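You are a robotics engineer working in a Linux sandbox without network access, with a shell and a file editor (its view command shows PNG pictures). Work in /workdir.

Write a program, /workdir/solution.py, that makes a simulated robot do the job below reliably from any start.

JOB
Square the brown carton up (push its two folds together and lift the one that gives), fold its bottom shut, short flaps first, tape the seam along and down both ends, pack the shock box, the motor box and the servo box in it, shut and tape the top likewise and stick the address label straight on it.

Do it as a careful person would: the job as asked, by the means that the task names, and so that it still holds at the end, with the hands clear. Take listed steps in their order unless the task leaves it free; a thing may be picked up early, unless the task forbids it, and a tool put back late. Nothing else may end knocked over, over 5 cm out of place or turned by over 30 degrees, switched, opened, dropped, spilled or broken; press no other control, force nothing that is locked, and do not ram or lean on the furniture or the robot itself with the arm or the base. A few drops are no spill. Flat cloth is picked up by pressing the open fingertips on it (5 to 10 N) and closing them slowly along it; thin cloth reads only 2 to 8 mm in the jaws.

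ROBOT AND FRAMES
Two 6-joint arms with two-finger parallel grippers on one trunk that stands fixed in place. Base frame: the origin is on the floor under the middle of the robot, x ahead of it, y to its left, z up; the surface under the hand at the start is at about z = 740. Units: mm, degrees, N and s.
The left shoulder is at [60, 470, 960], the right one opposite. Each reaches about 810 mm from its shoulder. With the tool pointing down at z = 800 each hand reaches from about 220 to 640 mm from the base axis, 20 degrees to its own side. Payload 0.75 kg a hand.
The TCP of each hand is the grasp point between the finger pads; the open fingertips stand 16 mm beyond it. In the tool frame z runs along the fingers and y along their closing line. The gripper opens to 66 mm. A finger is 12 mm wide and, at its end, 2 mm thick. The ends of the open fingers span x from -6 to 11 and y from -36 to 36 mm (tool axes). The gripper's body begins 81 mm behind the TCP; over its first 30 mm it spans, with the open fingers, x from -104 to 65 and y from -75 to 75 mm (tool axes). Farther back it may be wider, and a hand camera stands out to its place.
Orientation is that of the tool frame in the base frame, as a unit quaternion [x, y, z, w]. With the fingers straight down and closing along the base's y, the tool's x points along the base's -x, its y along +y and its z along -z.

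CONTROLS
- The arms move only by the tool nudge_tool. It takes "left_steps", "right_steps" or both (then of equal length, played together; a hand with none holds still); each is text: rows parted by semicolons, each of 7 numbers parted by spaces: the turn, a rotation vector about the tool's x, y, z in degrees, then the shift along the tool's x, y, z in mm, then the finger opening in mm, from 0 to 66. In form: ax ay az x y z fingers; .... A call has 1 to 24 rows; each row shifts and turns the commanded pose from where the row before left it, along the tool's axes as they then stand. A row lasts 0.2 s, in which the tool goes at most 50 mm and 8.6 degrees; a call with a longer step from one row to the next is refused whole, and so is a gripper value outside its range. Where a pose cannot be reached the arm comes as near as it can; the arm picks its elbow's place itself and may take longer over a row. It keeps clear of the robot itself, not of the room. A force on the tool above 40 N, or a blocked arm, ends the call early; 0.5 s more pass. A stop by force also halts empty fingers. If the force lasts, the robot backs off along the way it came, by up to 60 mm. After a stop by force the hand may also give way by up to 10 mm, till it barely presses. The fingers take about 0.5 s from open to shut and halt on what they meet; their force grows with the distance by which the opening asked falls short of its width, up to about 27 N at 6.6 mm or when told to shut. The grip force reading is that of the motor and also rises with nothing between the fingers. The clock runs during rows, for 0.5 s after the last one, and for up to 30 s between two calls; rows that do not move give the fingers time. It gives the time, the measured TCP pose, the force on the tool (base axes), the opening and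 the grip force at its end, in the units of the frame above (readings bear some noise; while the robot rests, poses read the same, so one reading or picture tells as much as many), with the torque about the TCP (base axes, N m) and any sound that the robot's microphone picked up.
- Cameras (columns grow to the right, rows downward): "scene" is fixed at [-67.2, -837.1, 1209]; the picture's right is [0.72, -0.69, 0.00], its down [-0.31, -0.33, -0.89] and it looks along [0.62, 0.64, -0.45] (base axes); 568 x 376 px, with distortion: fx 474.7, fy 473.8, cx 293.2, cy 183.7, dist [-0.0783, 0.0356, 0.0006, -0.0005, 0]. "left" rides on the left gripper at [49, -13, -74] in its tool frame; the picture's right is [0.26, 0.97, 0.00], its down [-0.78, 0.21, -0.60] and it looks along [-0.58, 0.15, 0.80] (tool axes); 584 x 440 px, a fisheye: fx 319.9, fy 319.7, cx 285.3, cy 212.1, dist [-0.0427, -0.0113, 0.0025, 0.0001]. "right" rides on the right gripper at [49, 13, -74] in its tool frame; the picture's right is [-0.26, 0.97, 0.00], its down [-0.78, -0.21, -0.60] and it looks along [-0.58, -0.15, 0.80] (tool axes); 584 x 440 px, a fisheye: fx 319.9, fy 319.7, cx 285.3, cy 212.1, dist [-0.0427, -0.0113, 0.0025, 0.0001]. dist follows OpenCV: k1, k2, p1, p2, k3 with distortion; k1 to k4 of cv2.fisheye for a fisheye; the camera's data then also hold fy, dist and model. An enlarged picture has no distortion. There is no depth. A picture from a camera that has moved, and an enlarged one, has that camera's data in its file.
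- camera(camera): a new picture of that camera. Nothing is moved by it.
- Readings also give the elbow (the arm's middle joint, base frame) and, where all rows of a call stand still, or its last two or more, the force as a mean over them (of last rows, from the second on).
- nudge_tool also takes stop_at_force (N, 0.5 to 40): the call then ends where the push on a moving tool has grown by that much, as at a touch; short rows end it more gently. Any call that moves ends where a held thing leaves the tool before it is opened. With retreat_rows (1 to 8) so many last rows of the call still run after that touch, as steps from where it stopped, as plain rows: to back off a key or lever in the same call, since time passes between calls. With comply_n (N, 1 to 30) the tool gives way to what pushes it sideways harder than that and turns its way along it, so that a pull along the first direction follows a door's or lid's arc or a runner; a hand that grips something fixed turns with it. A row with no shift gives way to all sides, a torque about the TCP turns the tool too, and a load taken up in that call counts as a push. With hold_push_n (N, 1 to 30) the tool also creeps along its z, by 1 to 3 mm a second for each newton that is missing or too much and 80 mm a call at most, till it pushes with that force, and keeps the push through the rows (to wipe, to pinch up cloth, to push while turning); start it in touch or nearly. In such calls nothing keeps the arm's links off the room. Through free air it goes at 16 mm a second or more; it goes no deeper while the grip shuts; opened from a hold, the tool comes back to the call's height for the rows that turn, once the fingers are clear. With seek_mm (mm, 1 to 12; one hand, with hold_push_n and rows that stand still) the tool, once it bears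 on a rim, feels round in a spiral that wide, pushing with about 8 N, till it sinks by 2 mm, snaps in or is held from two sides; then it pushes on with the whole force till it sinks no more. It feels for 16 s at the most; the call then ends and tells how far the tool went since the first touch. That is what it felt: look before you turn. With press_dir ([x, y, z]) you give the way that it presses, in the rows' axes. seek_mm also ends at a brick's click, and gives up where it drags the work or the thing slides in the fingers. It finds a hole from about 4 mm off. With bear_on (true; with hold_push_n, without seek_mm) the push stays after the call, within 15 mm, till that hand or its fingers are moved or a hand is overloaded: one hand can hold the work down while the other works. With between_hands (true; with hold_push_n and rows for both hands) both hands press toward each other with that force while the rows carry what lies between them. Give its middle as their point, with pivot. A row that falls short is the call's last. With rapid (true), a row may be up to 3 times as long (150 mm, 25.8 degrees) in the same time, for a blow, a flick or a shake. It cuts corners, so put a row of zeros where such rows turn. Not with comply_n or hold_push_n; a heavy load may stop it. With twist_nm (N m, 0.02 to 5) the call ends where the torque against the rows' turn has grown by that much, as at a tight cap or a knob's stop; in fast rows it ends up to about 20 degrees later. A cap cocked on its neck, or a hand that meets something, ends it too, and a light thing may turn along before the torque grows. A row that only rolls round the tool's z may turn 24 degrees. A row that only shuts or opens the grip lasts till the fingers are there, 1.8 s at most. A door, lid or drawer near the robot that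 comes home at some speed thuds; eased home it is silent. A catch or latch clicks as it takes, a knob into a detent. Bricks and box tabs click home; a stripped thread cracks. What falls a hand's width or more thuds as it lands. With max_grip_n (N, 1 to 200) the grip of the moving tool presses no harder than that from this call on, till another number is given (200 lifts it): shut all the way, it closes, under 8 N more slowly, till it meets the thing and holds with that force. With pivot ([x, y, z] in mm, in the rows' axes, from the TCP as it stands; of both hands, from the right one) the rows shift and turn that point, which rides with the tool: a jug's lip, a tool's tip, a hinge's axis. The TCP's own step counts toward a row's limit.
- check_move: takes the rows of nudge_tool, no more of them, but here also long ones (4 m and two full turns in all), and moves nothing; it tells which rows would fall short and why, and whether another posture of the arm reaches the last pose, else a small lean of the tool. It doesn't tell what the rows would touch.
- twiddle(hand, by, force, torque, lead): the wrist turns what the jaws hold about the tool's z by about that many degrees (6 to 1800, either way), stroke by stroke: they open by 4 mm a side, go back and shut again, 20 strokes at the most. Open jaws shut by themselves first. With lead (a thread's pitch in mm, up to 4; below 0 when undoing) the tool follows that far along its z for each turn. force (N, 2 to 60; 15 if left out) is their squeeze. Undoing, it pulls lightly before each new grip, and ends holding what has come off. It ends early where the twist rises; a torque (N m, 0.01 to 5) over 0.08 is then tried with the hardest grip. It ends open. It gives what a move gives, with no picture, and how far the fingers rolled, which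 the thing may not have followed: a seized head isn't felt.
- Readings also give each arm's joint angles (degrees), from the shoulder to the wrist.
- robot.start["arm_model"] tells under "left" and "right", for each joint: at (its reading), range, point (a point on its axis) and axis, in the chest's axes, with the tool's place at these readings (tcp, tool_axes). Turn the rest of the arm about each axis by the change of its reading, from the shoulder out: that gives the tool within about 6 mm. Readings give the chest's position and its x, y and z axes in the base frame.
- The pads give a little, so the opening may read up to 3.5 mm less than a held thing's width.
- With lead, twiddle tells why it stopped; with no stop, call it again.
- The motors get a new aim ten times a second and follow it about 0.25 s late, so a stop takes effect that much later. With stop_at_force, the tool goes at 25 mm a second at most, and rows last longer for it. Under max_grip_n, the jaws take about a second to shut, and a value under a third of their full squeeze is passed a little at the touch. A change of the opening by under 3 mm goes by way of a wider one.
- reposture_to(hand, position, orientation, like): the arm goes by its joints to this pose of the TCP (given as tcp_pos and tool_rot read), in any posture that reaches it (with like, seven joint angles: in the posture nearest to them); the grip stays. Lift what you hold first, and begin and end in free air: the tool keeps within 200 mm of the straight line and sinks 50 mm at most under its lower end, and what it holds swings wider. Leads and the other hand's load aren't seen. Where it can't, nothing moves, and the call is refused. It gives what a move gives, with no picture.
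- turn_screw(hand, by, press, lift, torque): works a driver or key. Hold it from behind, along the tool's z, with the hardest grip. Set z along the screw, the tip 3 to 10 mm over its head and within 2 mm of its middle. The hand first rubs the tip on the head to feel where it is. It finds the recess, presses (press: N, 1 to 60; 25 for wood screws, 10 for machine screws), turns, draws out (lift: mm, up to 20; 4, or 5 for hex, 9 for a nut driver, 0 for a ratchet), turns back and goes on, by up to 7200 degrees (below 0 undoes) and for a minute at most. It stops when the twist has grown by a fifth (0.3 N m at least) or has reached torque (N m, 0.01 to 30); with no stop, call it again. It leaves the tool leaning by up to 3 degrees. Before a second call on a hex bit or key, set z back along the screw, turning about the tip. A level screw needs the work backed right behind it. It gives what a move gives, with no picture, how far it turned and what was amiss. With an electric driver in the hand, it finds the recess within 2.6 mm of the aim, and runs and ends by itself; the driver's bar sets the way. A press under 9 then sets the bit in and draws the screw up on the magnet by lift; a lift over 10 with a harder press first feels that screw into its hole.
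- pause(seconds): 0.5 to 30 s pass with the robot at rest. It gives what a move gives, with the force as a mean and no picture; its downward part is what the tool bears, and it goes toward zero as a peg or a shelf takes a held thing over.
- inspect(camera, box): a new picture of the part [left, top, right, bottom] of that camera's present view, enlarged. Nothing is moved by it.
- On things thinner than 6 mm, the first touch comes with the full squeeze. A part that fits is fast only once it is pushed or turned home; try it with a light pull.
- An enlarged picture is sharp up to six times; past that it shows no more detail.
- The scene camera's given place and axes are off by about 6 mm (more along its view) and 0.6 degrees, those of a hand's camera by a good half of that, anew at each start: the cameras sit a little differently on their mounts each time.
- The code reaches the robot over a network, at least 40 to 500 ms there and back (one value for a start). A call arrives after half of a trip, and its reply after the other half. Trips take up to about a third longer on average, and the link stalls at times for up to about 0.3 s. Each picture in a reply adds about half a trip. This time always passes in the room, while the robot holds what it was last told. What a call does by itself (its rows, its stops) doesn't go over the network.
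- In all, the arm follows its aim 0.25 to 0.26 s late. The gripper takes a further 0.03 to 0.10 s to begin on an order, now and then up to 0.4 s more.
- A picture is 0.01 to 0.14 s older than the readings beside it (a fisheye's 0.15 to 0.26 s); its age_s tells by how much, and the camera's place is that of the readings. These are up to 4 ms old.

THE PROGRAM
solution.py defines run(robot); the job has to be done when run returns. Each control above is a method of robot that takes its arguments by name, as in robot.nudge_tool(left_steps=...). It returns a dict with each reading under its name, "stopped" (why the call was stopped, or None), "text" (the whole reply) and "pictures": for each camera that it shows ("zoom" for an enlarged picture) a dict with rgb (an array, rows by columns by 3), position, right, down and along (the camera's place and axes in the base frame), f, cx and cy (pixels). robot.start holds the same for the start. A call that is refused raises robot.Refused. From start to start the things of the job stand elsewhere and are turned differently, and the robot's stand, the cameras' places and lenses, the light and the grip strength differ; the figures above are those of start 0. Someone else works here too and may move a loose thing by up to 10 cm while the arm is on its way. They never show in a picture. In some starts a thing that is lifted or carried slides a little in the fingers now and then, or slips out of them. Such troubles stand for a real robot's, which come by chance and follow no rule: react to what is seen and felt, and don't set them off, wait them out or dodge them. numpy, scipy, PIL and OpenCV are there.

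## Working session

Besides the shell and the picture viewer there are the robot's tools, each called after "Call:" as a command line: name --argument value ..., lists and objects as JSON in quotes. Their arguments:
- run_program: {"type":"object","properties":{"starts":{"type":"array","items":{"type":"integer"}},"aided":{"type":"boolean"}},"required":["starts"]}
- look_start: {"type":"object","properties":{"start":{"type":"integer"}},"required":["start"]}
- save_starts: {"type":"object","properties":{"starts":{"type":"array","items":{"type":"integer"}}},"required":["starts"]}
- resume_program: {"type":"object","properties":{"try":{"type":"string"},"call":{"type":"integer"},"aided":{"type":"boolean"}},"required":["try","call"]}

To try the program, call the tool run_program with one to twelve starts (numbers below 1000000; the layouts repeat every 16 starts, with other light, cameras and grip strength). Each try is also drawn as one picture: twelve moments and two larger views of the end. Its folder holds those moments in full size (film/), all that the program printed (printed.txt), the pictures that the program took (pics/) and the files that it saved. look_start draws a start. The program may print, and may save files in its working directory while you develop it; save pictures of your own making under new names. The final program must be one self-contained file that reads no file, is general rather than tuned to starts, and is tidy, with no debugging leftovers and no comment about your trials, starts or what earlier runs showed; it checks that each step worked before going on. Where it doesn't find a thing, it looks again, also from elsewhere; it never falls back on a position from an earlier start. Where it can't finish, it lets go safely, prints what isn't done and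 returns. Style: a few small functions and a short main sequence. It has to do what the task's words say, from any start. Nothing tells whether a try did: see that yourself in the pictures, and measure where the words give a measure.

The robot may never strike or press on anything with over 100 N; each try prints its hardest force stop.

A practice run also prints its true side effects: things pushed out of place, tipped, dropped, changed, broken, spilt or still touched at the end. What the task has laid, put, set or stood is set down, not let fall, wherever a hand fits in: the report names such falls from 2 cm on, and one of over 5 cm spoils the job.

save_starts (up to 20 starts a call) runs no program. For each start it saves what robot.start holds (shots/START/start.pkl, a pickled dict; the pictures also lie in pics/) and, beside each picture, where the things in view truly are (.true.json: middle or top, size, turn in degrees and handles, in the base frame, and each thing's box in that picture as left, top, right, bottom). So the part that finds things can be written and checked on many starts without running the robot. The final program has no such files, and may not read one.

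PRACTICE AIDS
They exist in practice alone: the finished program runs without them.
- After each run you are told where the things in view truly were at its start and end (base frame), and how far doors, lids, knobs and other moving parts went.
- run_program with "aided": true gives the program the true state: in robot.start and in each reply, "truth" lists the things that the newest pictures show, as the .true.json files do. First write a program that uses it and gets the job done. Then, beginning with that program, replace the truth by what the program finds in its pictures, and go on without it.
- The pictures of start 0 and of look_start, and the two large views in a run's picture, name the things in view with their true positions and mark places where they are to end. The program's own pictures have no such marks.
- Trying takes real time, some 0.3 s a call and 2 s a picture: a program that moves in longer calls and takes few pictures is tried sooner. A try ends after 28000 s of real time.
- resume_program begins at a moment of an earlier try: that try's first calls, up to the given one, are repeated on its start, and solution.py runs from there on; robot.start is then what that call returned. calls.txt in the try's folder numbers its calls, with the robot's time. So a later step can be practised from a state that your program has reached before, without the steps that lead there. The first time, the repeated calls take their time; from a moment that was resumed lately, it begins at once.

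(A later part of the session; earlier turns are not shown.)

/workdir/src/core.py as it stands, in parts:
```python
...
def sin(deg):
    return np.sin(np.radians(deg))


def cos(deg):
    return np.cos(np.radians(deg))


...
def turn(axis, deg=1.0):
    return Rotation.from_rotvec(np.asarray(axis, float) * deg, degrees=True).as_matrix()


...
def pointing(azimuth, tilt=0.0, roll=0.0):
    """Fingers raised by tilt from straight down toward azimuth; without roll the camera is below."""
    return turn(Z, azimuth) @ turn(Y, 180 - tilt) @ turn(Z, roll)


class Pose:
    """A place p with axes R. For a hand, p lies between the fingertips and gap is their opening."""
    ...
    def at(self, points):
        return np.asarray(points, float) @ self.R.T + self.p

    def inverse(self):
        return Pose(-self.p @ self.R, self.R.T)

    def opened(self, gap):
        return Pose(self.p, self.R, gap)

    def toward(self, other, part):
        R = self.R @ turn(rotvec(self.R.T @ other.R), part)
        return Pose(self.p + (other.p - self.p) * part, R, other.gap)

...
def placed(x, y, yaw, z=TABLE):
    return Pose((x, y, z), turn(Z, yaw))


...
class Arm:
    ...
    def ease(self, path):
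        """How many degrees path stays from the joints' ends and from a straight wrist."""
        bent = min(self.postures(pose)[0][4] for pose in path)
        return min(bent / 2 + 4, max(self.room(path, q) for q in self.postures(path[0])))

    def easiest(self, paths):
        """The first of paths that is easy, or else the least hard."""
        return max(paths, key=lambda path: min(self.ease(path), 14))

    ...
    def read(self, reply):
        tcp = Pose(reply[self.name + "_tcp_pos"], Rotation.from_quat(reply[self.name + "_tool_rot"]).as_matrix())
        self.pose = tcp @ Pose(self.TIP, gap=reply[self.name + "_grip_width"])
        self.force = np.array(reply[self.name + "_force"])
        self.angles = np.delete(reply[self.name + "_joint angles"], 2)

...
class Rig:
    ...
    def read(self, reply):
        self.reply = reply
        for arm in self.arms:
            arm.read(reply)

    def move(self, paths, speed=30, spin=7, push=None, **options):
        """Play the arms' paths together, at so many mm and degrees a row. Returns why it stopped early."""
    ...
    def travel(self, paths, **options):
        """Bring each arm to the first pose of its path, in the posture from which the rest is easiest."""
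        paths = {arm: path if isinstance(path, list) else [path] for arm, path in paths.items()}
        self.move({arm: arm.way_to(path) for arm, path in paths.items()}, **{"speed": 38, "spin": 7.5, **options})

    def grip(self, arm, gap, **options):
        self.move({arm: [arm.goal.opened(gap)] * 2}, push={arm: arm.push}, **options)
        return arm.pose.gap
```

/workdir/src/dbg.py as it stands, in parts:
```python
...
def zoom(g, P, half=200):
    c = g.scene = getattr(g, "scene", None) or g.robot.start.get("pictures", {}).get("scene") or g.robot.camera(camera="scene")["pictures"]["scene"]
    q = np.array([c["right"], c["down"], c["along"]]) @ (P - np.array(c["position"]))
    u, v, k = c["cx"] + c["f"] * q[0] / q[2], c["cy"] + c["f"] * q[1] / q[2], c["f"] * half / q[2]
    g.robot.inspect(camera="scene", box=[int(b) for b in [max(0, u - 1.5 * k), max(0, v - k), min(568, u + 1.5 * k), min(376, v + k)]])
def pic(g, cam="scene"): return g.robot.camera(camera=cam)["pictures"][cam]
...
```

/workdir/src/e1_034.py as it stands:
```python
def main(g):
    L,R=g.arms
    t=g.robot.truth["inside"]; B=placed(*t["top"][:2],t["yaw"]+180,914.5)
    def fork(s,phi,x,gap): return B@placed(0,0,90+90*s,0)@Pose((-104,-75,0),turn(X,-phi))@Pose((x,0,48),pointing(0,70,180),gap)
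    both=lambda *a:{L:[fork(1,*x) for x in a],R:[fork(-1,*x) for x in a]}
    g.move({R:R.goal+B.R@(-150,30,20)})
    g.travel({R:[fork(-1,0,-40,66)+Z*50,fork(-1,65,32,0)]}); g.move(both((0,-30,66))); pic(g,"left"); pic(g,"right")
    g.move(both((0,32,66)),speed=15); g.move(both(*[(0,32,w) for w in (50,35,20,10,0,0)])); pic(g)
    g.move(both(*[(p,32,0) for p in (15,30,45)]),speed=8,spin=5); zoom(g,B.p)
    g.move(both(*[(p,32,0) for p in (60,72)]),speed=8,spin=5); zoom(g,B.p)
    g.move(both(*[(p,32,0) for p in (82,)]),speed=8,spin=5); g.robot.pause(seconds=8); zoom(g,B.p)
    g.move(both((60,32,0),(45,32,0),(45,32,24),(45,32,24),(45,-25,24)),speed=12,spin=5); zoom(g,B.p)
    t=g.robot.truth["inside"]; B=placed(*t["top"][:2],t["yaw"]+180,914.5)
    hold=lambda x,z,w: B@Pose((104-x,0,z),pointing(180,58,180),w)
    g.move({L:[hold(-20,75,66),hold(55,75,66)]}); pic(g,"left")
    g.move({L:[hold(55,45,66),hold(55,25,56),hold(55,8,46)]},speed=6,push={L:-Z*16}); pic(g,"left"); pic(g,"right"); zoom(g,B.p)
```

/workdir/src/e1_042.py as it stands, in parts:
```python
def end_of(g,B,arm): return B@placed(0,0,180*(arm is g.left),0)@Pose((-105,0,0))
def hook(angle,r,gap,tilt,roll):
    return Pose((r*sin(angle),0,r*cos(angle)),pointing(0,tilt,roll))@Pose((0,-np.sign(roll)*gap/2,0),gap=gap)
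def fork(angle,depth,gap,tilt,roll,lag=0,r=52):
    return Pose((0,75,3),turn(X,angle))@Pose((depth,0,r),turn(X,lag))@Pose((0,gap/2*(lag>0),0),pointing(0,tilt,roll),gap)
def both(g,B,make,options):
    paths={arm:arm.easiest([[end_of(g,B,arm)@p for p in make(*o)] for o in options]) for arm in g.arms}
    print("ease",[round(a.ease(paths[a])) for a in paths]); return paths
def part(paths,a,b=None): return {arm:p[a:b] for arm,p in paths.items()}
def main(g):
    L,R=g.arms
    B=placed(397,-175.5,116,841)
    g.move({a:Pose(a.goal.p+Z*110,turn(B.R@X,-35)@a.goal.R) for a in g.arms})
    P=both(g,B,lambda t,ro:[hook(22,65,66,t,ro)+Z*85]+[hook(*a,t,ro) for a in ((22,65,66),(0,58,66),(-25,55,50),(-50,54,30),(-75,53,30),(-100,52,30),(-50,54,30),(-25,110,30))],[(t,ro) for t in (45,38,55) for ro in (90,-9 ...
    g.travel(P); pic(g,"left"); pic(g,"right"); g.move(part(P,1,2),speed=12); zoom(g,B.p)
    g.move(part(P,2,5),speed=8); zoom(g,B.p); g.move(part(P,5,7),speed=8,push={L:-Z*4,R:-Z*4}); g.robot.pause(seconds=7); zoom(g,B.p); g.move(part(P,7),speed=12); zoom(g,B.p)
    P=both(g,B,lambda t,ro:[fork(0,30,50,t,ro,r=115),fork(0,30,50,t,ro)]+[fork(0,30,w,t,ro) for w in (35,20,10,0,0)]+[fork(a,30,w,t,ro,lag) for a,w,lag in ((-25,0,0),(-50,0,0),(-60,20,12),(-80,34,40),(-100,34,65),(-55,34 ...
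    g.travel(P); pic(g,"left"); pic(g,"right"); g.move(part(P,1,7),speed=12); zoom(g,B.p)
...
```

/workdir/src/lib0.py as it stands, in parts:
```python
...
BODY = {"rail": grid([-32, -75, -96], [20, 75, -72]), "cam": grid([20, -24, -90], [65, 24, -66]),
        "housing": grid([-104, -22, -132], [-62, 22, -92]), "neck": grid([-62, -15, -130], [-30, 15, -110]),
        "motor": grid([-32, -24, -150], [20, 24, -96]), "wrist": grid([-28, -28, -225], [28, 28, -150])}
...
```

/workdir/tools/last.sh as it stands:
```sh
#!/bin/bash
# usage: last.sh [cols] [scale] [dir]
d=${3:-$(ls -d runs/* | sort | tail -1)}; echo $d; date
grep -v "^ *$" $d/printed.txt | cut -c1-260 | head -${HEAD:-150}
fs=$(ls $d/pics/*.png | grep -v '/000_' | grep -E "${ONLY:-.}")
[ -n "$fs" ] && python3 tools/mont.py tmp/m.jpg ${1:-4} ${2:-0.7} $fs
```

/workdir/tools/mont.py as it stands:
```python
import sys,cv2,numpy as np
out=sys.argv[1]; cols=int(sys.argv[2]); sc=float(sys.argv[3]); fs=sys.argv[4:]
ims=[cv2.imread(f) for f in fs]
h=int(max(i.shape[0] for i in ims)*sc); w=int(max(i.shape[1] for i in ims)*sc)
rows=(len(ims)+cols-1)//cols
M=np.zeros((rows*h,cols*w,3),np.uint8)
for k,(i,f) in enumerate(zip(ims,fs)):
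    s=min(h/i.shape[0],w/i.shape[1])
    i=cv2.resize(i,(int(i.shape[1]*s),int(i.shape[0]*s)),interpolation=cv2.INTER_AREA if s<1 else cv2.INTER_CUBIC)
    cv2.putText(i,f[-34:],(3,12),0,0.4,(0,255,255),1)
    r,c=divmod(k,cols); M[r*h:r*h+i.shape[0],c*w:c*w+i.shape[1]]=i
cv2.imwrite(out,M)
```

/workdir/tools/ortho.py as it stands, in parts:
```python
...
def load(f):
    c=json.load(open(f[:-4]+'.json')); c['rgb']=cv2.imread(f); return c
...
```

```bash
cd /workdir && sed -n '258,268p;328,334p' runs/043_start6/calls.txt | tr '\n' ';'; python3 -c "
import pickle
l=pickle.load(open('runs/043_start6/log.pkl','rb')); print([(e[0],e[1][:3]) for e in l[:9]+l[-4:]])"
```

```text
258 470.5 s nudge_tool;259 470.8 s inspect;260 472.3 s pause;261 478.1 s nudge_tool;262 482.9 s nudge_tool;263 488.7 s nudge_tool;264 489.8 s nudge_tool;265 491.6 s nudge_tool;266 491.9 s camera;267 492.3 s camera;268 494.5 s nudge_tool;328 619.8 s camera;329 623.4 s nudge_tool;330 623.7 s inspect;331 626.1 s nudge_tool;332 626.4 s camera;333 629.0 s nudge_tool;334 629.3 s camera;[(1, 'pau'), (261, 'nud'), (262, 'nud'), (263, 'nud'), (264, 'nud'), (265, 'nud'), (266, 'cam'), (267, 'cam'), (268, 'nud'), (331, 'nud'), (332, 'cam'), (333, 'nud'), (334, 'cam')]
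```

```bash
cd /workdir && cat > tmp/packopt.py <<'EOF'
import sys; sys.path[:0]=['src']
import lib0
from core import *
def pts(g):
    f=[]
    for d in np.linspace(0,88,23):
        k=min(d,65)/65
        for x in (-3-27*k,9+23*k): f+=[[x,s*(g/2+2+24*k),16-d] for s in (1,-1)]
    return {**{k:v-(3,0,16) for k,v in lib0.BODY.items()},'finger':np.array(f)-(3,0,16)}
def clear(H,g,sp=(0,0,60,0)):
    o={}
    for k,P in pts(g).items():
        P=H.at(P)
        for nm,(d,h,a) in dict(r=(-P[:,0]-101.5,P[:,2]-101,sp[0]),l=(P[:,0]-101.5,P[:,2]-101,sp[1]),n=(P[:,1]-71.5,P[:,2]-104,sp[2]),f=(-P[:,1]-71.5,P[:,2]-104,sp[3])).items():
            c=np.maximum(-d,-d*cos(a)+h*sin(a)); c=np.maximum(c,d*sin(a)+h*cos(a)-75)
            o[nm]=min(o.get(nm,(99,)),(round(c.min()),k[:3]))
    return o
for nm,w,h,x,depth in (("shock",42,24,-54,12),("motor",42,42,-2,14),("servo",46,32,54,13)):
  for lean in ((10,14,18,22) if nm!="motor" else (0,)):
    for tilt,y in ((0,5),(8,18)):
        z=8+h-depth+w/2*sin(lean)+2
        H=Pose((x,y,z),turn(Y,-lean*np.sign(x))@pointing(90,tilt))
        print(nm,lean,tilt,y,clear(H,w+8))
EOF
python3 tmp/packopt.py
```

```text
shock 10 0 5 {'r': (-11, 'rai'), 'l': (62, 'rai'), 'n': (1, 'hou'), 'f': (14, 'cam')}
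shock 10 8 18 {'r': (-12, 'rai'), 'l': (62, 'rai'), 'n': (14, 'hou'), 'f': (13, 'cam')}
shock 14 0 5 {'r': (-4, 'rai'), 'l': (56, 'rai'), 'n': (-1, 'hou'), 'f': (14, 'cam')}
shock 14 8 18 {'r': (-5, 'rai'), 'l': (55, 'rai'), 'n': (12, 'hou'), 'f': (13, 'cam')}
shock 18 0 5 {'r': (3, 'rai'), 'l': (50, 'rai'), 'n': (-3, 'hou'), 'f': (14, 'cam')}
shock 18 8 18 {'r': (2, 'rai'), 'l': (48, 'rai'), 'n': (10, 'hou'), 'f': (13, 'cam')}
shock 22 0 5 {'r': (11, 'rai'), 'l': (44, 'rai'), 'n': (-5, 'hou'), 'f': (14, 'cam')}
shock 22 8 18 {'r': (10, 'rai'), 'l': (43, 'rai'), 'n': (8, 'hou'), 'f': (13, 'cam')}
motor 0 0 5 {'r': (24, 'rai'), 'l': (28, 'rai'), 'n': (16, 'hou'), 'f': (14, 'cam')}
motor 0 8 18 {'r': (25, 'rai'), 'l': (29, 'rai'), 'n': (30, 'fin'), 'f': (13, 'cam')}
servo 10 0 5 {'r': (62, 'rai'), 'l': (-11, 'rai'), 'n': (7, 'hou'), 'f': (14, 'cam')}
servo 10 8 18 {'r': (62, 'rai'), 'l': (-12, 'rai'), 'n': (20, 'hou'), 'f': (13, 'cam')}
servo 14 0 5 {'r': (56, 'rai'), 'l': (-4, 'rai'), 'n': (6, 'hou'), 'f': (14, 'cam')}
servo 14 8 18 {'r': (55, 'rai'), 'l': (-5, 'rai'), 'n': (19, 'hou'), 'f': (13, 'cam')}
servo 18 0 5 {'r': (50, 'rai'), 'l': (3, 'rai'), 'n': (4, 'hou'), 'f': (14, 'cam')}
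servo 18 8 18 {'r': (48, 'rai'), 'l': (2, 'rai'), 'n': (17, 'hou'), 'f': (13, 'cam')}
servo 22 0 5 {'r': (44, 'rai'), 'l': (11, 'rai'), 'n': (2, 'hou'), 'f': (14, 'cam')}
servo 22 8 18 {'r': (43, 'rai'), 'l': (10, 'rai'), 'n': (14, 'hou'), 'f': (13, 'cam')}
```

```bash
cd /workdir && cat > src/e1.py <<'EOF'
def end_of(g,B,arm): return B@placed(0,0,180*(arm is g.left),0)@Pose((-104,0,0))
def on_short(angle,r,R,gap=0,y=0): return Pose((r*sin(angle)-4*cos(angle),y,r*cos(angle)+4*sin(angle)),R,gap)
def fork(s,angle,depth,gap,tilt,lag=0,r=52):
    return Pose((0,75*s,3.5),turn(X,angle*s))@Pose((depth,0,r),turn(X,lag))@Pose((0,gap/2*(lag>0),0),pointing(0,tilt,180),gap)
def best(arm,E,make,options):
    p=arm.easiest([[E@p for p in make(o)] for o in options]); print("ease",arm.name,round(arm.ease(p))); return p
def carton(g):
    pic(g); t=g.robot.truth["inside"]; return placed(*t["top"][:2],t["yaw"]+180,841)
def spread(g):
    L,R=g.arms; B=placed(397,-175.5,116,841)
    g.move({a:Pose(a.goal.p+Z*110,turn(B.R@X,-35)@a.goal.R) for a in g.arms})
    pinch=lambda t:[fork(1,0,30,50,t,r=115),fork(1,0,30,50,t)]+[fork(1,0,30,w,t) for w in (35,20,10,0,0)]+[fork(1,-25,30,0,t)]
    l=best(L,end_of(g,B,L),lambda t:pinch(t)+[fork(1,-15,30,34,t),fork(1,-15,20,34,t,r=115)],(50,42,58))
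    r=best(R,end_of(g,B,R),lambda t:pinch(t)+[fork(1,a,30,w,t,lag) for a,w,lag in ((-50,0,0),(-60,20,12),(-80,34,40),(-108,34,73),(-55,34,15))]+[fork(1,-45,20,34,t,10,r=115)],(50,42,58))
    g.travel({L:l,R:r}); g.move({L:l[1:7],R:r[1:7]},speed=12); zoom(g,B.p)
    g.move({L:l[7:8],R:r[7:9]},speed=8,spin=5,push={L:-Z*6}); zoom(g,B.p); g.move({R:r[9:12]},speed=6,push={R:-Z*4}); g.robot.pause(seconds=7); zoom(g,B.p)
    g.move({R:r[12:]},speed=12); g.move({L:l[8:]},speed=12); zoom(g,B.p)
    g.travel({R:B@Pose((-20,0,140),pointing(90),66),L:Pose((380,150,930),pointing(-60,10),66)}); pic(g,"right")
def pack(g):
    L,R=g.arms
    for name,x,lean in (("shock box",-55,22),("motor box",-8,0),("servo box",55,-22)):
        pic(g,"left"); t=g.robot.truth[name]; w,h=t["size"][1:]
        box=placed(*t["centre"][:2],t["yaw"],746+h); spot=placed(335,15,-60,740+h)
        hold=Pose((0,0,-15),pointing(0,15),66)
        g.travel({L:box@hold+Z*90}); g.move({L:box@hold},speed=12); print(g.grip(L,0))
        hold=hold.opened(0)
        g.move({L:[box@hold+Z*80,spot@hold+Z*86]},speed=20); g.move({L:spot@hold},speed=10); g.grip(L,66); g.move({L:[L.goal+Z*80,Pose((330,220,930),pointing(-60,10),66)]})
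        hold=Pose((-8,0,-13),pointing(180,4),66)
        g.travel({R:spot@hold+Z*200}); pic(g,"right"); t=g.robot.truth[name]; box=spot if "DRY" in globals() else placed(*t["centre"][:2],t["yaw"],740+h)
        g.move({R:[box@hold+Z*60,box@hold]},speed=14); g.grip(R,0); hold=hold.opened(0)
        t=g.robot.truth["inside"]; B=placed(*t["top"][:2],t["yaw"]+180)
        put=lambda x,z,lean:B@Pose((x,8,z),turn(Y,lean)@pointing(90,4),0)
        z=8+h-13+w/2*sin(abs(lean)); way=[put(0,230,0),put(x*.65,100,lean),put(x*.75,70,lean),put(x,62,lean),put(x,z,lean)]
        g.move({R:[box@hold+Z*220,way[0]]},speed=25); pic(g,"right"); g.robot.quiet=False; g.move({R:way},speed=12,spin=4); zoom(g,B.p+Z*100); pic(g,"right"); g.grip(R,w+9); g.robot.quiet=True; g.move({R:[p.opened(w+9) for p in way[::-1]]},speed=20); pic(g,"right")
def shut(g):
    L,R=g.arms
    B=carton(g); E=end_of(g,B,R); F=end_of(g,B,L)
    tip=lambda E,a,r,t: Pose((E@on_short(a,r,E.R)).p-B.R@Y*12,B.R@turn(X,-10)@pointing(0,t,90),0)
    l=best(L,F,lambda t:[on_short(a,r,pointing(0,t,180),40) for a,r in ((-35,110),(-30,70),(0,60),(30,58),(60,55),(92,52))],(60,52,68))
    r=[tip(E,*p) for p in ((-35,110,50),(-30,70,50),(0,60,50),(30,58,50),(60,55,50),(92,52,40),(110,50,30),(130,48,15),(152,45,0))]
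    g.travel({L:l,R:r}); g.move({L:l[:2],R:r[:2]}); g.move({L:l[2:],R:r[2:6]},speed=8,push={L:-Z*7,R:-Z*5}); zoom(g,B.p)
    g.move({R:r[6:]},speed=8,push={R:-Z*5-B.R@X*5}); g.robot.pause(seconds=8); zoom(g,B.p); pic(g,"right")
    g.move({R:[tip(E,110,50,10),tip(E,70,60,10)]},speed=15)
    stop=lambda x,z: F@Pose((-3-x,12,z),pointing(0,55,180),66)
    g.move({L:[L.goal+Z*50,stop(30,40),stop(20,-25),stop(0,-25)]},speed=15); pic(g)
    g.move({R:[R.goal+Z*45,tip(F,30,70,30)]})
    g.move({R:[tip(F,*p) for p in ((60,56,30),(90,52,30),(110,50,30),(130,48,30),(146,45,25))]},speed=8,push={R:-Z*5+B.R@X*5}); g.robot.pause(seconds=8); zoom(g,B.p); pic(g,"right")
    g.move({R:[tip(F,110,50,30),tip(F,70,60,30),tip(F,30,130,30)],L:stop(40,-10)},speed=15); zoom(g,B.p); pic(g,"right")
    for s,a0,tilts in ((-1,-15,(55,62,70)),(1,-62,(78,70,85))):
        B=carton(g); E=end_of(g,B,R)
        r=best(R,E,lambda t:[fork(s,a0,-35,66,t)+Z*70,fork(s,a0,-30,66,t)]+[fork(s,a0,30,w,t) for w in (66,50,35,20,10,0,0)]+[fork(s,a,30,0,t) for a in np.linspace(a0,78,8)[1:]]+[fork(s,60,30,0,t),fork(s,55,30,20,t),fork(s,55,-30,20,t)],tilts)
        g.travel({R:r}); g.move({R:r[1]}); pic(g,"right"); g.move({R:r[2:9]},speed=15); zoom(g,B.p); g.robot.quiet=False
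        g.move({R:r[9:13]},speed=8,spin=5,push={R:-Z*3}); zoom(g,B.p); g.move({R:r[13:16]},speed=8,spin=5,push={R:-Z*5}); g.robot.pause(seconds=7); zoom(g,B.p); pic(g,"left")
        if s<0: g.move({R:r[16:]},speed=12,spin=5)
    B=carton(g); F=end_of(g,B,L)
    hold=lambda x,y,z,w: F@Pose((x,y,z+3.5),pointing(0,58,180),w)
    g.move({L:[hold(-35,16,80,66),hold(55,16,75,66)]}); pic(g,"left")
    g.move({L:[hold(55,16,45,66),hold(55,0,24,66)]},speed=6,push={L:-Z*4}); pic(g,"left"); zoom(g,B.p)
    g.move({R:r[16:]},speed=10,spin=5)
    g.move({L:hold(55,0,8,50)},speed=6,push={L:-Z*16}); pic(g,"left"); pic(g,"right"); zoom(g,B.p)
def main(g):
    g.robot.quiet=True; spread(g); pack(g); shut(g)
EOF
python3 tools/mk.py e1.py runs/041_start6:232
```

```text
call 252 left/finger/shock box=10 l[ 33  30 108  20  32 -59]
call 253 left/finger/shock box=-12 l[ 33  30 108  20  32 -59]
call 273 left/finger/motor box=-14 l[ 48  28 107  14  32 -40]
call 282 right/STRETCH=606 r[  40   25   66    1   91 -166]
call 292 left/finger/servo box=8 l[ 37  18 130  26  22 -63]
call 293 left/finger/servo box=-15 l[ 37  18 130  26  22 -63]
call 294 left/finger/servo box=9 l[59 31 83  0 49 -1]
call 304 right/LIMIT=[  36.   30.   83.   20.   68. -178.] right/JUMP=[  36.   31.   84. -157.  -66.   -1.] r[  38   40   86 -153  -57   -5]
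call 308 right/LIMIT=[  41.   25.   66. -179.  -91.   15.] r[  41   25   66 -179  -91   15]
call 311 right/LIMIT=[  36.   27.   65. -174.  -91.   28.] l[  50    9  114  -21   13 -102] r[  15   31   69 -149  -90   95]
call 312 left/JUMP=[  53.   13.  114.  -29.   -2. -129.] l[  55   16  115  -36  -13 -150] r[   1   35   74 -132  -89  141]
call 316 right/LIMIT=[  28.   29.   95. -175.  -45.  179.] right/JUMP=[29. 30. 95. -2. 45.  6.] r[29 30 95 -2 45  6]
call 321 left/housing/motor box=7 l[  55   39   97  -33  -13 -153]
call 324 right/rail/hand=5 right/finger/hand=6 r[ 42  34  91  33  44 -11]
call 332 right/STRETCH=606 r[ 11  61  20  54 113  88]
call 333 right/STRETCH=606 r[ 11  61  20  54 113  88]
call 335 right/STRETCH=606 r[ 14  68  19  54 109  96]
call 346 right/rail/red tape gun=7 r[ -8  44 105  62 102 -35]
call 362 right/housing/red tape gun=9 r[ -1  55  76  66 111  98]
ease left 12
ease right 33
ease left 8
ease right -18
ease right 14
```

```bash
cd /workdir && python3 - <<'EOF'
s=open('src/e1.py').read()
s=s.replace('''    pic(g); t=g.robot.truth["inside"]; return placed(*t["top"][:2],t["yaw"]+180,841)''','''    pic(g); t=g.robot.truth["inside"]; return g.W if "DRY" in globals() else placed(*t["top"][:2],t["yaw"]+180,841)''')
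s=s.replace('''    l=best(L,end_of(g,B,L),lambda t:pinch(t)''','''    B0=B; g.W=B=placed(375,-200,97,841); back=B0@B.inverse()
    l=best(L,end_of(g,B,L),lambda t:pinch(t)''')
s=s.replace('''g.travel({L:l,R:r}); g.move({L:l[1:7],R:r[1:7]},speed=12); zoom(g,B.p)''','''l0,r0=[back@p for p in l[:7]],[back@p for p in r[:7]]; g.travel({L:l0+l[6:],R:r0+r[6:]}); g.move({L:l0,R:r0},speed=12); zoom(g,B.p); g.move({L:l[6],R:r[6]},speed=8,spin=3); zoom(g,B.p)''')
s=s.replace('''t=g.robot.truth["inside"]; B=placed(*t["top"][:2],t["yaw"]+180)
''','''B=carton(g)+Z*-101
''')
s=s.replace('[box@hold+Z*220,way[0]]','[box@hold+Z*160,(box@hold+Z*220).toward(way[0],.2),way[0]]').replace('spot=placed(335,15,-60','spot=placed(335,5,-60')
s=s.replace('(60,52,68))','(50,44,58))')
s=s.replace('''        g.move({R:r[9:13]},speed=8,spin=5,push={R:-Z*3}); zoom(g,B.p);''','''        g.move({R:r[9:12]},speed=8,spin=5,push={R:-Z*3}); zoom(g,B.p)
        if s>0:
            g.W=placed(380,-235,116,841); r=[g.W@B.inverse()@p for p in r]; g.move({R:r[11]},speed=8,spin=3); zoom(g,B.p)
        g.move({R:r[12]},speed=8,spin=5,push={R:-Z*3});''')
s=s.replace('L:stop(40,-10)}','L:stop(60,0)}')
open('src/e1.py','w').write(s)
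EOF
python3 tools/mk.py e1.py runs/041_start6:232
```

```text
call 243 right/rail/platform=-4 r[ -4  24 161 101  64 -46]
call 246 right/rail/platform=0 r[-13 -19 167  76  68  -5]
call 254 left/finger/shock box=10 l[ 33  30 108  20  32 -59]
call 255 left/finger/shock box=-12 l[ 33  30 108  20  32 -59]
call 276 left/finger/motor box=-14 l[ 48  28 107  14  32 -40]
call 296 left/finger/servo box=8 l[ 37  18 130  26  22 -63]
call 297 left/finger/servo box=-15 l[ 37  18 130  26  22 -63]
call 298 left/finger/servo box=9 l[59 33 81  0 51 -1]
call 309 right/LIMIT=[  37.   29.  107.   34.   40. -176.] r[  37   29  107   34   40 -176]
call 312 right/LIMIT=[  37.   29.  107.   34.   40. -176.] r[  37   29  107   34   40 -176]
call 313 right/LIMIT=[  35.   22.  108.   31.   45. -174.] r[  40   11   87    2   83 -147]
call 329 right/finger/hand=9 r[ 42  24 110  35  28   2]
call 361 right/rail/red tape gun=0 r[ -2  52  89  56 111 110]
call 366 left/JUMP=[ 65.  32.  86. 169.  -3.  12.] left/LIMIT=[ 65.  45.  62. 178. -14.   2.] l[ 65  45  62 178 -14   2]
call 368 left/LIMIT=[ 65.  49.  65. 175. -10.   5.] l[ 66  50  65 165  -8  16]
call 371 right/rail/red tape gun=3 r[ -9  49  85  50 115  89]
ease left 10
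ease right 11
ease left 17
ease right 32
ease right 27
```

```bash
cd /workdir && python3 - <<'EOF'
s=open('src/e1.py').read()
s=s.replace('turn(X,lag))@Pose((0,gap/2*(lag>0),0)','turn(X,lag*s))@Pose((0,s*gap/2*(lag>0),0)')
a,b=s.index('def spread'),s.index('def pack')
s=s[:a]+s[a:b].replace('fork(1,','fork(-1,').replace('pointing(90)','pointing(-90)').replace('placed(375,-200,97,841)','placed(375,-205,100,841)')+s[b:]
s=s.replace('B@Pose((x,8,z),turn(Y,lean)@pointing(90,4),0)','B@Pose((x,-8,z),turn(Y,lean)@pointing(-90,4),0)')
s=s.replace('((-1,-15,(55,62,70)),(1,-62,(78,70,85)))','((-1,-62,(70,62,78)),(1,-15,(70,62,78)))')
s=s.replace('''g.move({R:r[9:12]},speed=8,spin=5,push={R:-Z*3}); zoom(g,B.p)''','''g.move({R:r[9:10]},speed=8,spin=5,push={R:-Z*3}); zoom(g,B.p)''').replace('g.move({R:r[11]},speed=8,spin=3)','g.move({R:r[9]},speed=8,spin=3)').replace('g.move({R:r[12]},speed=8','g.move({R:r[10:13]},speed=8')
s=s.replace('pointing(0,58,180),w)\n    g.move({L:[hold(-35,16,80,66),hold(55,16,75,66)]})','pointing(-12,55,180),w)\n    g.travel({L:[hold(-35,16,80,66),hold(55,0,0,66)]}); g.move({L:hold(55,16,75,66)})').replace('placed(380,-235,116,841)','placed(375,-215,116,841)')
open('src/e1.py','w').write(s)
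EOF
python3 tools/mk.py e1.py runs/041_start6:232
```

```text
call 239 left/LIMIT=[  68.   37.   73. -173.  -27.  -10.] left/JUMP=[  69.   36.   74. -179.  -27.   -1.] l[  67   38   72 -162  -30  -26] r[ 3 27 99 60 76 54]
call 241 left/JUMP=[ 75.  36.  78. 152. -24.   9.] left/LIMIT=[ 73.  36.  77. -15.  24. 179.] l[ 77  37  79 139 -25  19] r[  5  57  56  58 108 110]
call 249 left/LIMIT=[ 59.  20.  84. 175. -47.  80.] l[ 59  20  84 175 -47  80] r[35 12 85  4 83 34]
call 250 left/LIMIT=[ 50.  16.  89. 180. -56. 128.] left/JUMP=[ 49.  16.  89.   0.  57. -48.] l[ 44  13  93   3  63 -17] r[38  8 90  0 80 27]
call 254 left/finger/shock box=10 l[ 33  30 108  20  32 -59]
call 255 left/finger/shock box=-12 l[ 33  30 108  20  32 -59]
call 277 left/finger/motor box=-14 l[ 48  28 107  14  32 -40]
call 298 left/finger/servo box=8 l[ 37  18 130  26  22 -63]
call 299 left/finger/servo box=-15 l[ 37  18 130  26  22 -63]
call 300 left/finger/servo box=9 l[59 33 81  0 51 -1]
call 332 right/finger/hand=10 r[ 41  24 111  37  29  -3]
ease left -24
ease right 2
ease left 15
ease right 11
ease right 25
```

```bash
cd /workdir && python3 - <<'EOF'
s=open('src/e1.py').read()
a,b=s.index('def spread'),s.index('def pack')
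s=s[:a]+'''def hook(angle,r,gap,tilt,roll):
    return Pose((r*sin(angle),0,r*cos(angle)),pointing(0,tilt,roll))@Pose((0,-np.sign(roll)*gap/2,0),gap=gap)
def spread(g):
    L,R=g.arms; B=placed(397,-175.5,116,841)
    g.move({a:Pose(a.goal.p+Z*110,turn(B.R@X,-35)@a.goal.R) for a in g.arms})
    l,r=[best(a,end_of(g,B,a),lambda o:[hook(22,65,66,*o)+Z*85]+[hook(*a,*o) for a in ((22,65,66),(0,58,66),(-25,55,50),(-50,54,30),(-80,53,30),(-40,54,30),(-20,110,30))],[(t,ro) for t in (45,38,55) for ro in (90,-90)]) for a in g.arms]
    g.travel({L:l,R:r}); g.move({L:l[:2],R:r[:2]},speed=12); g.move({L:l[2:6],R:r[2:6]},speed=8); g.robot.pause(seconds=7); g.move({L:l[6:],R:r[6:]},speed=12); zoom(g,B.p)
    B0=B; g.W=B=placed(375,-230,116,841); back=B0@B.inverse()
    pinch=lambda t:[fork(1,0,30,50,t,r=115),fork(1,0,30,50,t)]+[fork(1,0,30,w,t) for w in (35,20,10,0,0)]+[fork(1,-25,30,0,t)]
    r=best(R,end_of(g,B,R),lambda t:pinch(t)+[fork(1,-15,30,34,t),fork(1,-15,20,34,t,r=115)],(42,50,58))
    l=best(L,end_of(g,B,L),lambda t:pinch(t)+[fork(1,a,30,w,t,lag) for a,w,lag in ((-50,0,0),(-60,20,12),(-80,34,40),(-108,34,73),(-55,34,15))]+[fork(1,-45,20,34,t,10,r=115)],(50,42,58))
    l0,r0=[back@p for p in l[:7]],[back@p for p in r[:7]]; g.travel({L:l0+l[6:],R:r0+r[6:]}); g.move({L:l0,R:r0},speed=12); zoom(g,B.p); g.move({L:l[6],R:r[6]},speed=8,spin=3); zoom(g,B.p)
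    g.move({R:r[7:8],L:l[7:9]},speed=8,spin=5,push={R:-Z*6}); zoom(g,B.p); g.move({L:l[9:12]},speed=6,push={L:-Z*4}); g.robot.pause(seconds=7); zoom(g,B.p)
    g.move({L:l[12:]},speed=12); g.move({R:r[8:]},speed=12); zoom(g,B.p)
    g.travel({R:B@Pose((-20,0,140),pointing(-90),66),L:Pose((380,150,930),pointing(-60,10),66)}); pic(g,"right")
'''+s[b:]
s=s.replace('(("shock box",-55,22),("motor box",-8,0),("servo box",55,-22))','(("shock box",-60,12),("motor box",-6,0),("servo box",59,-12))')
s=s.replace('way=[put(0,230,0),put(x*.65,100,lean),put(x*.75,70,lean),put(x,62,lean),put(x,z,lean)]','way=[put(0,215,0),put(x*.8,130,lean),put(x,70,lean),put(x,z,lean)]')
s=s.replace('((-1,-62,(70,62,78)),(1,-15,(70,62,78)))','((1,-15,(70,62,78)),(-1,-62,(70,62,78)))')
a,b=s.index('        r=best(R,E,lambda t:[fork(s,a0,-35'),s.index('    B=carton(g); F=end_of(g,B,L)\n    hold')
s=s[:a]+'''        g.W=placed(375,-225,100 if s>0 else 116,841); E2=end_of(g,g.W,R)
        r=best(R,Pose(),lambda t:[E@p for p in [fork(s,a0,-30,66,t)+Z*70,fork(s,a0,-25,66,t)]+[fork(s,a0,30,w,t) for w in (66,50,35,20,10,0,0)]+[fork(s,a0*k,30,0,t) for k in (.7,.35,0)]]+[E2@p for p in [fork(s,a,30,0,t) for a in (0,20,40,60,78)]+[fork(s,60,30,0,t),fork(s,55,30,20,t),fork(s,55,-30,20,t)]],tilts)
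        g.travel({R:r}); g.move({R:r[1]}); pic(g,"right"); g.move({R:r[2:9]},speed=15); zoom(g,B.p); g.robot.quiet=False
        g.move({R:r[9:12]},speed=8,spin=5); zoom(g,B.p); g.move({R:r[12]},speed=8,spin=3); zoom(g,B.p)
        g.move({R:r[13:17]},speed=8,spin=5,push={R:-Z*5}); g.robot.pause(seconds=7); zoom(g,B.p); pic(g,"left")
        if s>0: g.move({R:r[17:]},speed=12,spin=5)
'''+s[b:]
s=s.replace('g.move({R:r[16:]},speed=10','g.move({R:r[17:]},speed=10').replace(',16,',',-16,')
open('src/e1.py','w').write(s)
EOF
python3 tools/mk.py e1.py runs/041_start6:232
```

```text
call 259 left/finger/shock box=10 l[ 33  30 108  20  32 -59]
call 260 left/finger/shock box=-12 l[ 33  30 108  20  32 -59]
call 281 left/finger/motor box=-14 l[ 48  28 107  14  32 -40]
call 301 left/finger/servo box=8 l[ 37  18 130  26  22 -63]
call 302 left/finger/servo box=-15 l[ 37  18 130  26  22 -63]
call 303 left/finger/servo box=9 l[59 33 81  0 51 -1]
call 331 left/JUMP=[  65.   31.   94. -143.    2.  -36.] l[  65   44   85 -168    5  -11]
call 334 right/finger/hand=10 r[ 37  22 114  41  37 -24]
call 338 left/LIMIT=[  66.   32.  103. -173.   11.   -6.] l[  66   32  103 -173   11   -6] r[ 28   5 105  34  62 -16]
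call 351 right/rail/red tape gun=9 r[ -3  45 103  59 102 105]
ease left 11
ease right 32
ease right 36
ease left 8
ease left 5
ease right 23
ease right 11
```

```bash
cd /workdir && sed -i 's/on_short(a,r,pointing(0,t,180),40)/on_short(a,r,pointing(-12,t,180),0)/; s/F@Pose((-3-x,12,z),pointing(0,55,180),66)/F@Pose((-3-x,12,z),pointing(-12,48,180),0)/' src/e1.py && python3 tools/mk.py e1.py runs/041_start6:232 | grep -v finger/
```

```text
call 351 right/rail/red tape gun=9 r[ -3  45 103  59 102 105]
ease left 11
ease right 32
ease right 36
ease left 8
ease left 15
ease right 23
ease right 11
```

Call:
resume_program --try "runs/041_start6" --call 232 --aided true

```text
start 6: the program ran to its end; ended at 556 s after 57 calls; force stops 0; side effects: motor pack is still touched; motor box was let fall 4 cm into its place; picture: runs/044_start6/film.png
truly, at the start (base frame, mm): brown carton middle [503.0, -113.0, 742.0], turned -97.0 degrees; shock box middle [409.0, 196.0, 758.0], turned -77.0 degrees; brown carton inside top [459.0, -108.0, 818.0], turned -97.0 degrees; motor box middle [344.0, 120.0, 767.0], turned -77.0 degrees; servo box middle [319.0, 233.0, 762.0], turned -77.0 degrees; address label middle [585.0, 154.0, 815.0], turned -96.0 degrees; spares board middle [370.0, 177.0, 743.0], turned -77.0 degrees; brown carton left bottom flap middle [423.0, -73.0, 748.0], turned to 0.0 degrees (shut 90.0, open 0.0); brown carton front bottom flap middle [415.0, -103.0, 742.0], turned to 0.0 degrees (shut 90.0, open 0.0); brown carton back bottom flap middle [398.0, -252.0, 751.0], turned to 0.0 degrees (shut 90.0, open 0.0); brown carton left wall middle [507.0, -83.0, 748.0], turned to 2.0 degrees (shut 90.0, open 0.0); label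 feeder middle [611.0, 151.0, 777.0], turned -96.0 degrees; brown carton right bottom flap middle [398.0, -282.0, 744.0], turned to -0.0 degrees (shut 90.0, open 0.0); brown carton back wall middle [486.0, -262.0, 751.0], turned to 178.0 degrees (shut 90.0, open 0.0); brown carton left top flap middle [591.0, -93.0, 748.0], turned to 0.0 degrees (shut 90.0, open 0.0); brown carton front top flap middle [592.0, -124.0, 742.0], turned to 0.0 degrees (shut 90.0, open 0.0)
truly, at the end (base frame, mm): brown carton middle [446.0, -206.0, 792.0], turned -66.0 degrees; motor box middle [343.0, 126.0, 767.0], turned -75.0 degrees; servo box middle [319.0, 233.0, 762.0], turned -77.0 degrees; address label middle [585.0, 154.0, 815.0], turned -96.0 degrees; spares board middle [370.0, 177.0, 743.0], turned -77.0 degrees; brown carton left top flap middle [323.0, -119.0, 868.0], turned to -42.1 degrees (shut 90.0, open 0.0); brown carton left wall middle [334.0, -142.0, 793.0], turned to 87.4 degrees (shut 90.0, open 0.0); brown carton left bottom flap middle [351.0, -176.0, 746.0], turned to 89.8 degrees (shut 90.0, open 0.0); label feeder middle [611.0, 151.0, 777.0], turned -96.0 degrees; brown carton front top flap middle [478.0, -191.0, 859.0], turned to -64.4 degrees (shut 90.0, open 0.0); brown carton front bottom flap middle [411.0, -221.0, 742.0], turned to 90.1 degrees (shut 90.0, open 0.0); brown carton back bottom flap middle [343.0, -258.0, 742.0], turned to 89.8 degrees (shut 90.0, open 0.0); brown carton back wall middle [309.0, -274.0, 793.0], turned to 92.6 degrees (shut 90.0, open 0.0); brown carton back top flap middle [304.0, -276.0, 881.0], turned to -9.0 degrees (shut 90.0, open 0.0); orange t-shirt middle [670.0, 334.0, 775.0], its own corners (two of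 the hem, then the upper outer ends) [[675.0, 415.0, 742.0], [693.0, 339.0, 741.0], [572.0, 318.0, 741.0], [743.0, 395.0, 743.0]], the middle of its top edge [618.0, 242.0, 742.0], 17% lying open; brown carton right wall middle [421.0, -337.0, 793.0], turned to 87.4 degrees (shut 90.0, open 0.0)
truly, parts that move: brown carton left bottom flap turns from 90 (shut) to 0 (open) degrees: 0 at the start, 0 to 89.9 on the way, 89.8 at the end; brown carton front bottom flap turns from 90 (shut) to 0 (open) degrees: 0 at the start, 0 to 90.2 on the way, 90.1 at the end; brown carton back bottom flap turns from 90 (shut) to 0 (open) degrees: 0 at the start, 0 to 89.8 on the way, 89.8 at the end; brown carton left wall turns from 90 (shut) to 0 (open) degrees: 2 at the start, 2 to 87.4 on the way, 87.4 at the end; brown carton right bottom flap turns from 90 (shut) to 0 (open) degrees: -0 at the start, -0 to 91.9 on the way, 89.8 at the end; brown carton back wall turns from 90 (shut) to 0 (open) degrees: 178 at the start, 92.6 to 178 on the way, 92.6 at the end; brown carton left top flap turns from 90 (shut) to 0 (open) degrees: 0 at the start, -74.1 to 0 on the way, -42.1 at the end; brown carton front top flap turns from 90 (shut) to 0 (open) degrees: 0 at the start, -110.3 to 1.5 on the way, -64.4 at the end
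```

```bash
cd /workdir && ONLY="zoom" tools/last.sh 6 0.45 | cut -c1-200
```

```text
runs/044_start6
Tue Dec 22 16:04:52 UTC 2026
ease left 11
ease right 32
240   T: label[585 154 815]y-96.0t0 carton[ 464 -138  792]y-64.0t90 btf=0 bw=93 fbf=90 ftf=1 lbf=90 ltf=-42 lw=87 rtf=-45 rw=87 motor[344 120 767]y-77.0t0 gun[ 441 -473  769]y-11.0t0 servo[319 233 762
241   T: bbf=90
ease right 36
ease left 8
244   T: carton[ 465 -137  792]y-65.0t90 btf=1 ftf=-2
246   T: carton[ 442 -191  793]y-64.0t89 btf=0
248   T: carton[ 442 -193  793]y-64.0t90 btf=-21 ftf=-48
251   T: carton[ 444 -194  793]y-65.0t90 btf=-22 ftf=-110 rtf=-44
254   T: carton[ 443 -195  792]y-65.0t90 btf=-9 ftf=-64
257   T: in[ 373 -227  748] rbf=92
40.7
267   T: carton[ 446 -206  792]y-66.0t90 feeder[611 151 777]y-96.0t0 shock[337   5 755]y-60.0t3
270   T: shock[336   5 755]y-61.0t3
272   T: shock[ 374 -228  960]y-155.0t3
273 pack r [407 -277 763] e[1.3 0.6 -0.5] r[0 0 0] F[0 1 2] g40.2
274   T: carton[ 446 -206  793]y-66.0t90 shock[ 400 -280  769]y-155.0t14
275   T: in[ 376 -237  748]
276 pack r [406 -277 762] e[0.9 0.6 -1.4] r[0 0 0] F[1 1 2] g51.4
278   T: carton[ 446 -206  792]y-66.0t90 shock[ 401 -281  759]y-155.0t0
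42.2
283 pack l [339 73 844] e[4.2 67.6 -9.2] r[1 0 -9] F[4 -5 -2] g0.2 stopped in row 10 (left hand): the held thing left the tool; the commanded pose is now the measured one
288   T: motor[343 125 767]y-75.0t0
289 pack r [321 84 786] e[-20.1 -48.9 17.1] r[0 0 -1] F[0 3 12] g65.3 right hand out of reach, approached as far as the arm can: row 18 (row 18: joint 2 at its end (1 is at the shoulder); short by 11.
FAILED a hand cannot reach its place
```

View /workdir/tmp/m.jpg

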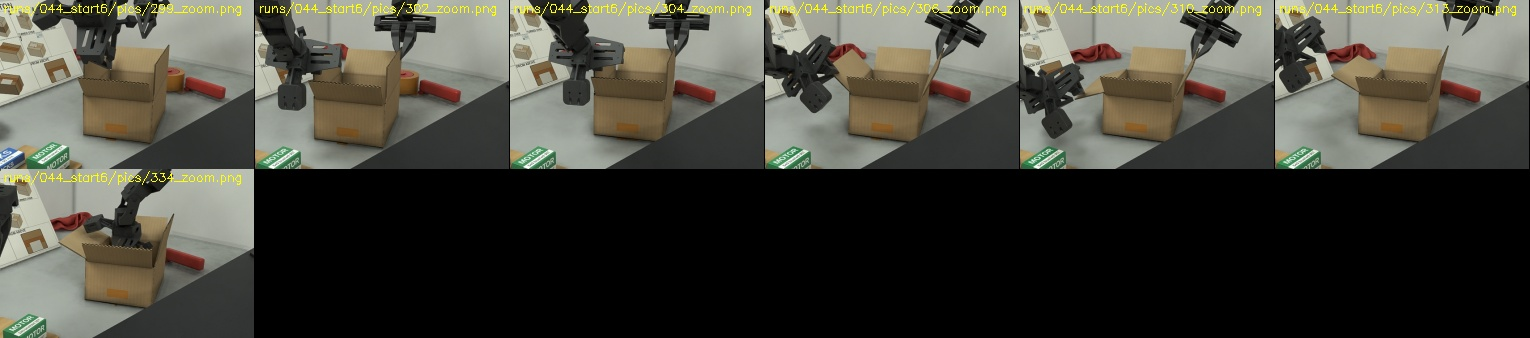

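```bash
cd /workdir && cp src/e1.py src/e1_044.py && python3 - <<'EOF'
s=open('src/e1.py').read()
s=s.replace('(("shock box",-60,12),("motor box"','(("motor box"').replace('spot=placed(335,5,-60','spot=placed(335,20,-60')
s=s.replace('Pose((0,0,-15),pointing(0,15),66)','Pose((0,0,-h/2-8),pointing(0,15),66)').replace('Pose((-8,0,-13)','Pose((-8,0,12-h)').replace('z=8+h-13+','z=8+12+')
s=s.replace('g.robot.quiet=True; spread(g); pack(g)','g.robot.quiet=True; g.W=placed(376,-237,114,841); pack(g)')
open('src/e1.py','w').write(s)
EOF
python3 tools/mk.py e1.py runs/044_start6:278 | grep -v finger/
```

```text
call 352 right/rail/red tape gun=9 r[ -3  45 103  59 102 105]
ease left 13
ease right 23
ease right 11
```

Call:
resume_program --try "runs/044_start6" --call 278 --aided true

```text
start 6: the program ran to its end; ended at 713 s after 81 calls; force stops 0; side effects: none; picture: runs/045_start6/film.png
truly, at the start (base frame, mm): brown carton middle [503.0, -113.0, 742.0], turned -97.0 degrees; shock box middle [409.0, 196.0, 758.0], turned -77.0 degrees; brown carton inside top [459.0, -108.0, 818.0], turned -97.0 degrees; motor box middle [344.0, 120.0, 767.0], turned -77.0 degrees; servo box middle [319.0, 233.0, 762.0], turned -77.0 degrees; address label middle [585.0, 154.0, 815.0], turned -96.0 degrees; spares board middle [370.0, 177.0, 743.0], turned -77.0 degrees; brown carton left bottom flap middle [423.0, -73.0, 748.0], turned to 0.0 degrees (shut 90.0, open 0.0); brown carton front bottom flap middle [415.0, -103.0, 742.0], turned to 0.0 degrees (shut 90.0, open 0.0); brown carton back bottom flap middle [398.0, -252.0, 751.0], turned to 0.0 degrees (shut 90.0, open 0.0); brown carton left wall middle [507.0, -83.0, 748.0], turned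 to 2.0 degrees (shut 90.0, open 0.0); label feeder middle [611.0, 151.0, 777.0], turned -96.0 degrees; brown carton right bottom flap middle [398.0, -282.0, 744.0], turned to -0.0 degrees (shut 90.0, open 0.0); brown carton back wall middle [486.0, -262.0, 751.0], turned to 178.0 degrees (shut 90.0, open 0.0); brown carton left top flap middle [591.0, -93.0, 748.0], turned to 0.0 degrees (shut 90.0, open 0.0); brown carton front top flap middle [592.0, -124.0, 742.0], turned to 0.0 degrees (shut 90.0, open 0.0)
truly, at the end (base frame, mm): brown carton middle [433.0, -187.0, 792.0], turned -70.0 degrees; motor box middle [374.0, -221.0, 765.0], turned -158.0 degrees; servo box middle [344.0, -156.0, 763.0], turned -159.0 degrees; address label middle [585.0, 154.0, 815.0], turned -96.0 degrees; brown carton left top flap middle [325.0, -112.0, 877.0], turned to -4.0 degrees (shut 90.0, open 0.0); brown carton left wall middle [326.0, -115.0, 793.0], turned to 87.4 degrees (shut 90.0, open 0.0); brown carton left bottom flap middle [340.0, -150.0, 746.0], turned to 89.7 degrees (shut 90.0, open 0.0); brown carton right top flap middle [412.0, -350.0, 850.0], turned to -74.0 degrees (shut 90.0, open 0.0); brown carton back top flap middle [315.0, -236.0, 872.0], turned to 41.9 degrees (shut 90.0, open 0.0); brown carton front top flap middle [466.0, -175.0, 860.0], turned to -64.1 degrees (shut 90.0, open 0.0); brown carton back wall middle [291.0, -244.0, 793.0], turned to 92.6 degrees (shut 90.0, open 0.0); brown carton front bottom flap middle [397.0, -199.0, 742.0], turned to 89.9 degrees (shut 90.0, open 0.0); brown carton back bottom flap middle [327.0, -232.0, 742.0], turned to 89.8 degrees (shut 90.0, open 0.0); brown carton right wall middle [398.0, -316.0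, 793.0], turned to 87.4 degrees (shut 90.0, open 0.0); red tape gun middle [441.0, -473.0, 769.0], turned -11.0 degrees; spares board middle [370.0, 177.0, 743.0], turned -77.0 degrees
truly, parts that move: brown carton left bottom flap turns from 90 (shut) to 0 (open) degrees: 0 at the start, 0 to 89.9 on the way, 89.7 at the end; brown carton front bottom flap turns from 90 (shut) to 0 (open) degrees: 0 at the start, 0 to 90.2 on the way, 89.9 at the end; brown carton back bottom flap turns from 90 (shut) to 0 (open) degrees: 0 at the start, 0 to 90 on the way, 89.8 at the end; brown carton left wall turns from 90 (shut) to 0 (open) degrees: 2 at the start, 2 to 87.4 on the way, 87.4 at the end; brown carton right bottom flap turns from 90 (shut) to 0 (open) degrees: -0 at the start, -0 to 89.8 on the way, 89.7 at the end; brown carton back wall turns from 90 (shut) to 0 (open) degrees: 178 at the start, 92.6 to 178 on the way, 92.6 at the end; brown carton left top flap turns from 90 (shut) to 0 (open) degrees: 0 at the start, -74.1 to 22.3 on the way, -4 at the end; brown carton front top flap turns from 90 (shut) to 0 (open) degrees: 0 at the start, -110.3 to 1.5 on the way, -64.1 at the end
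```

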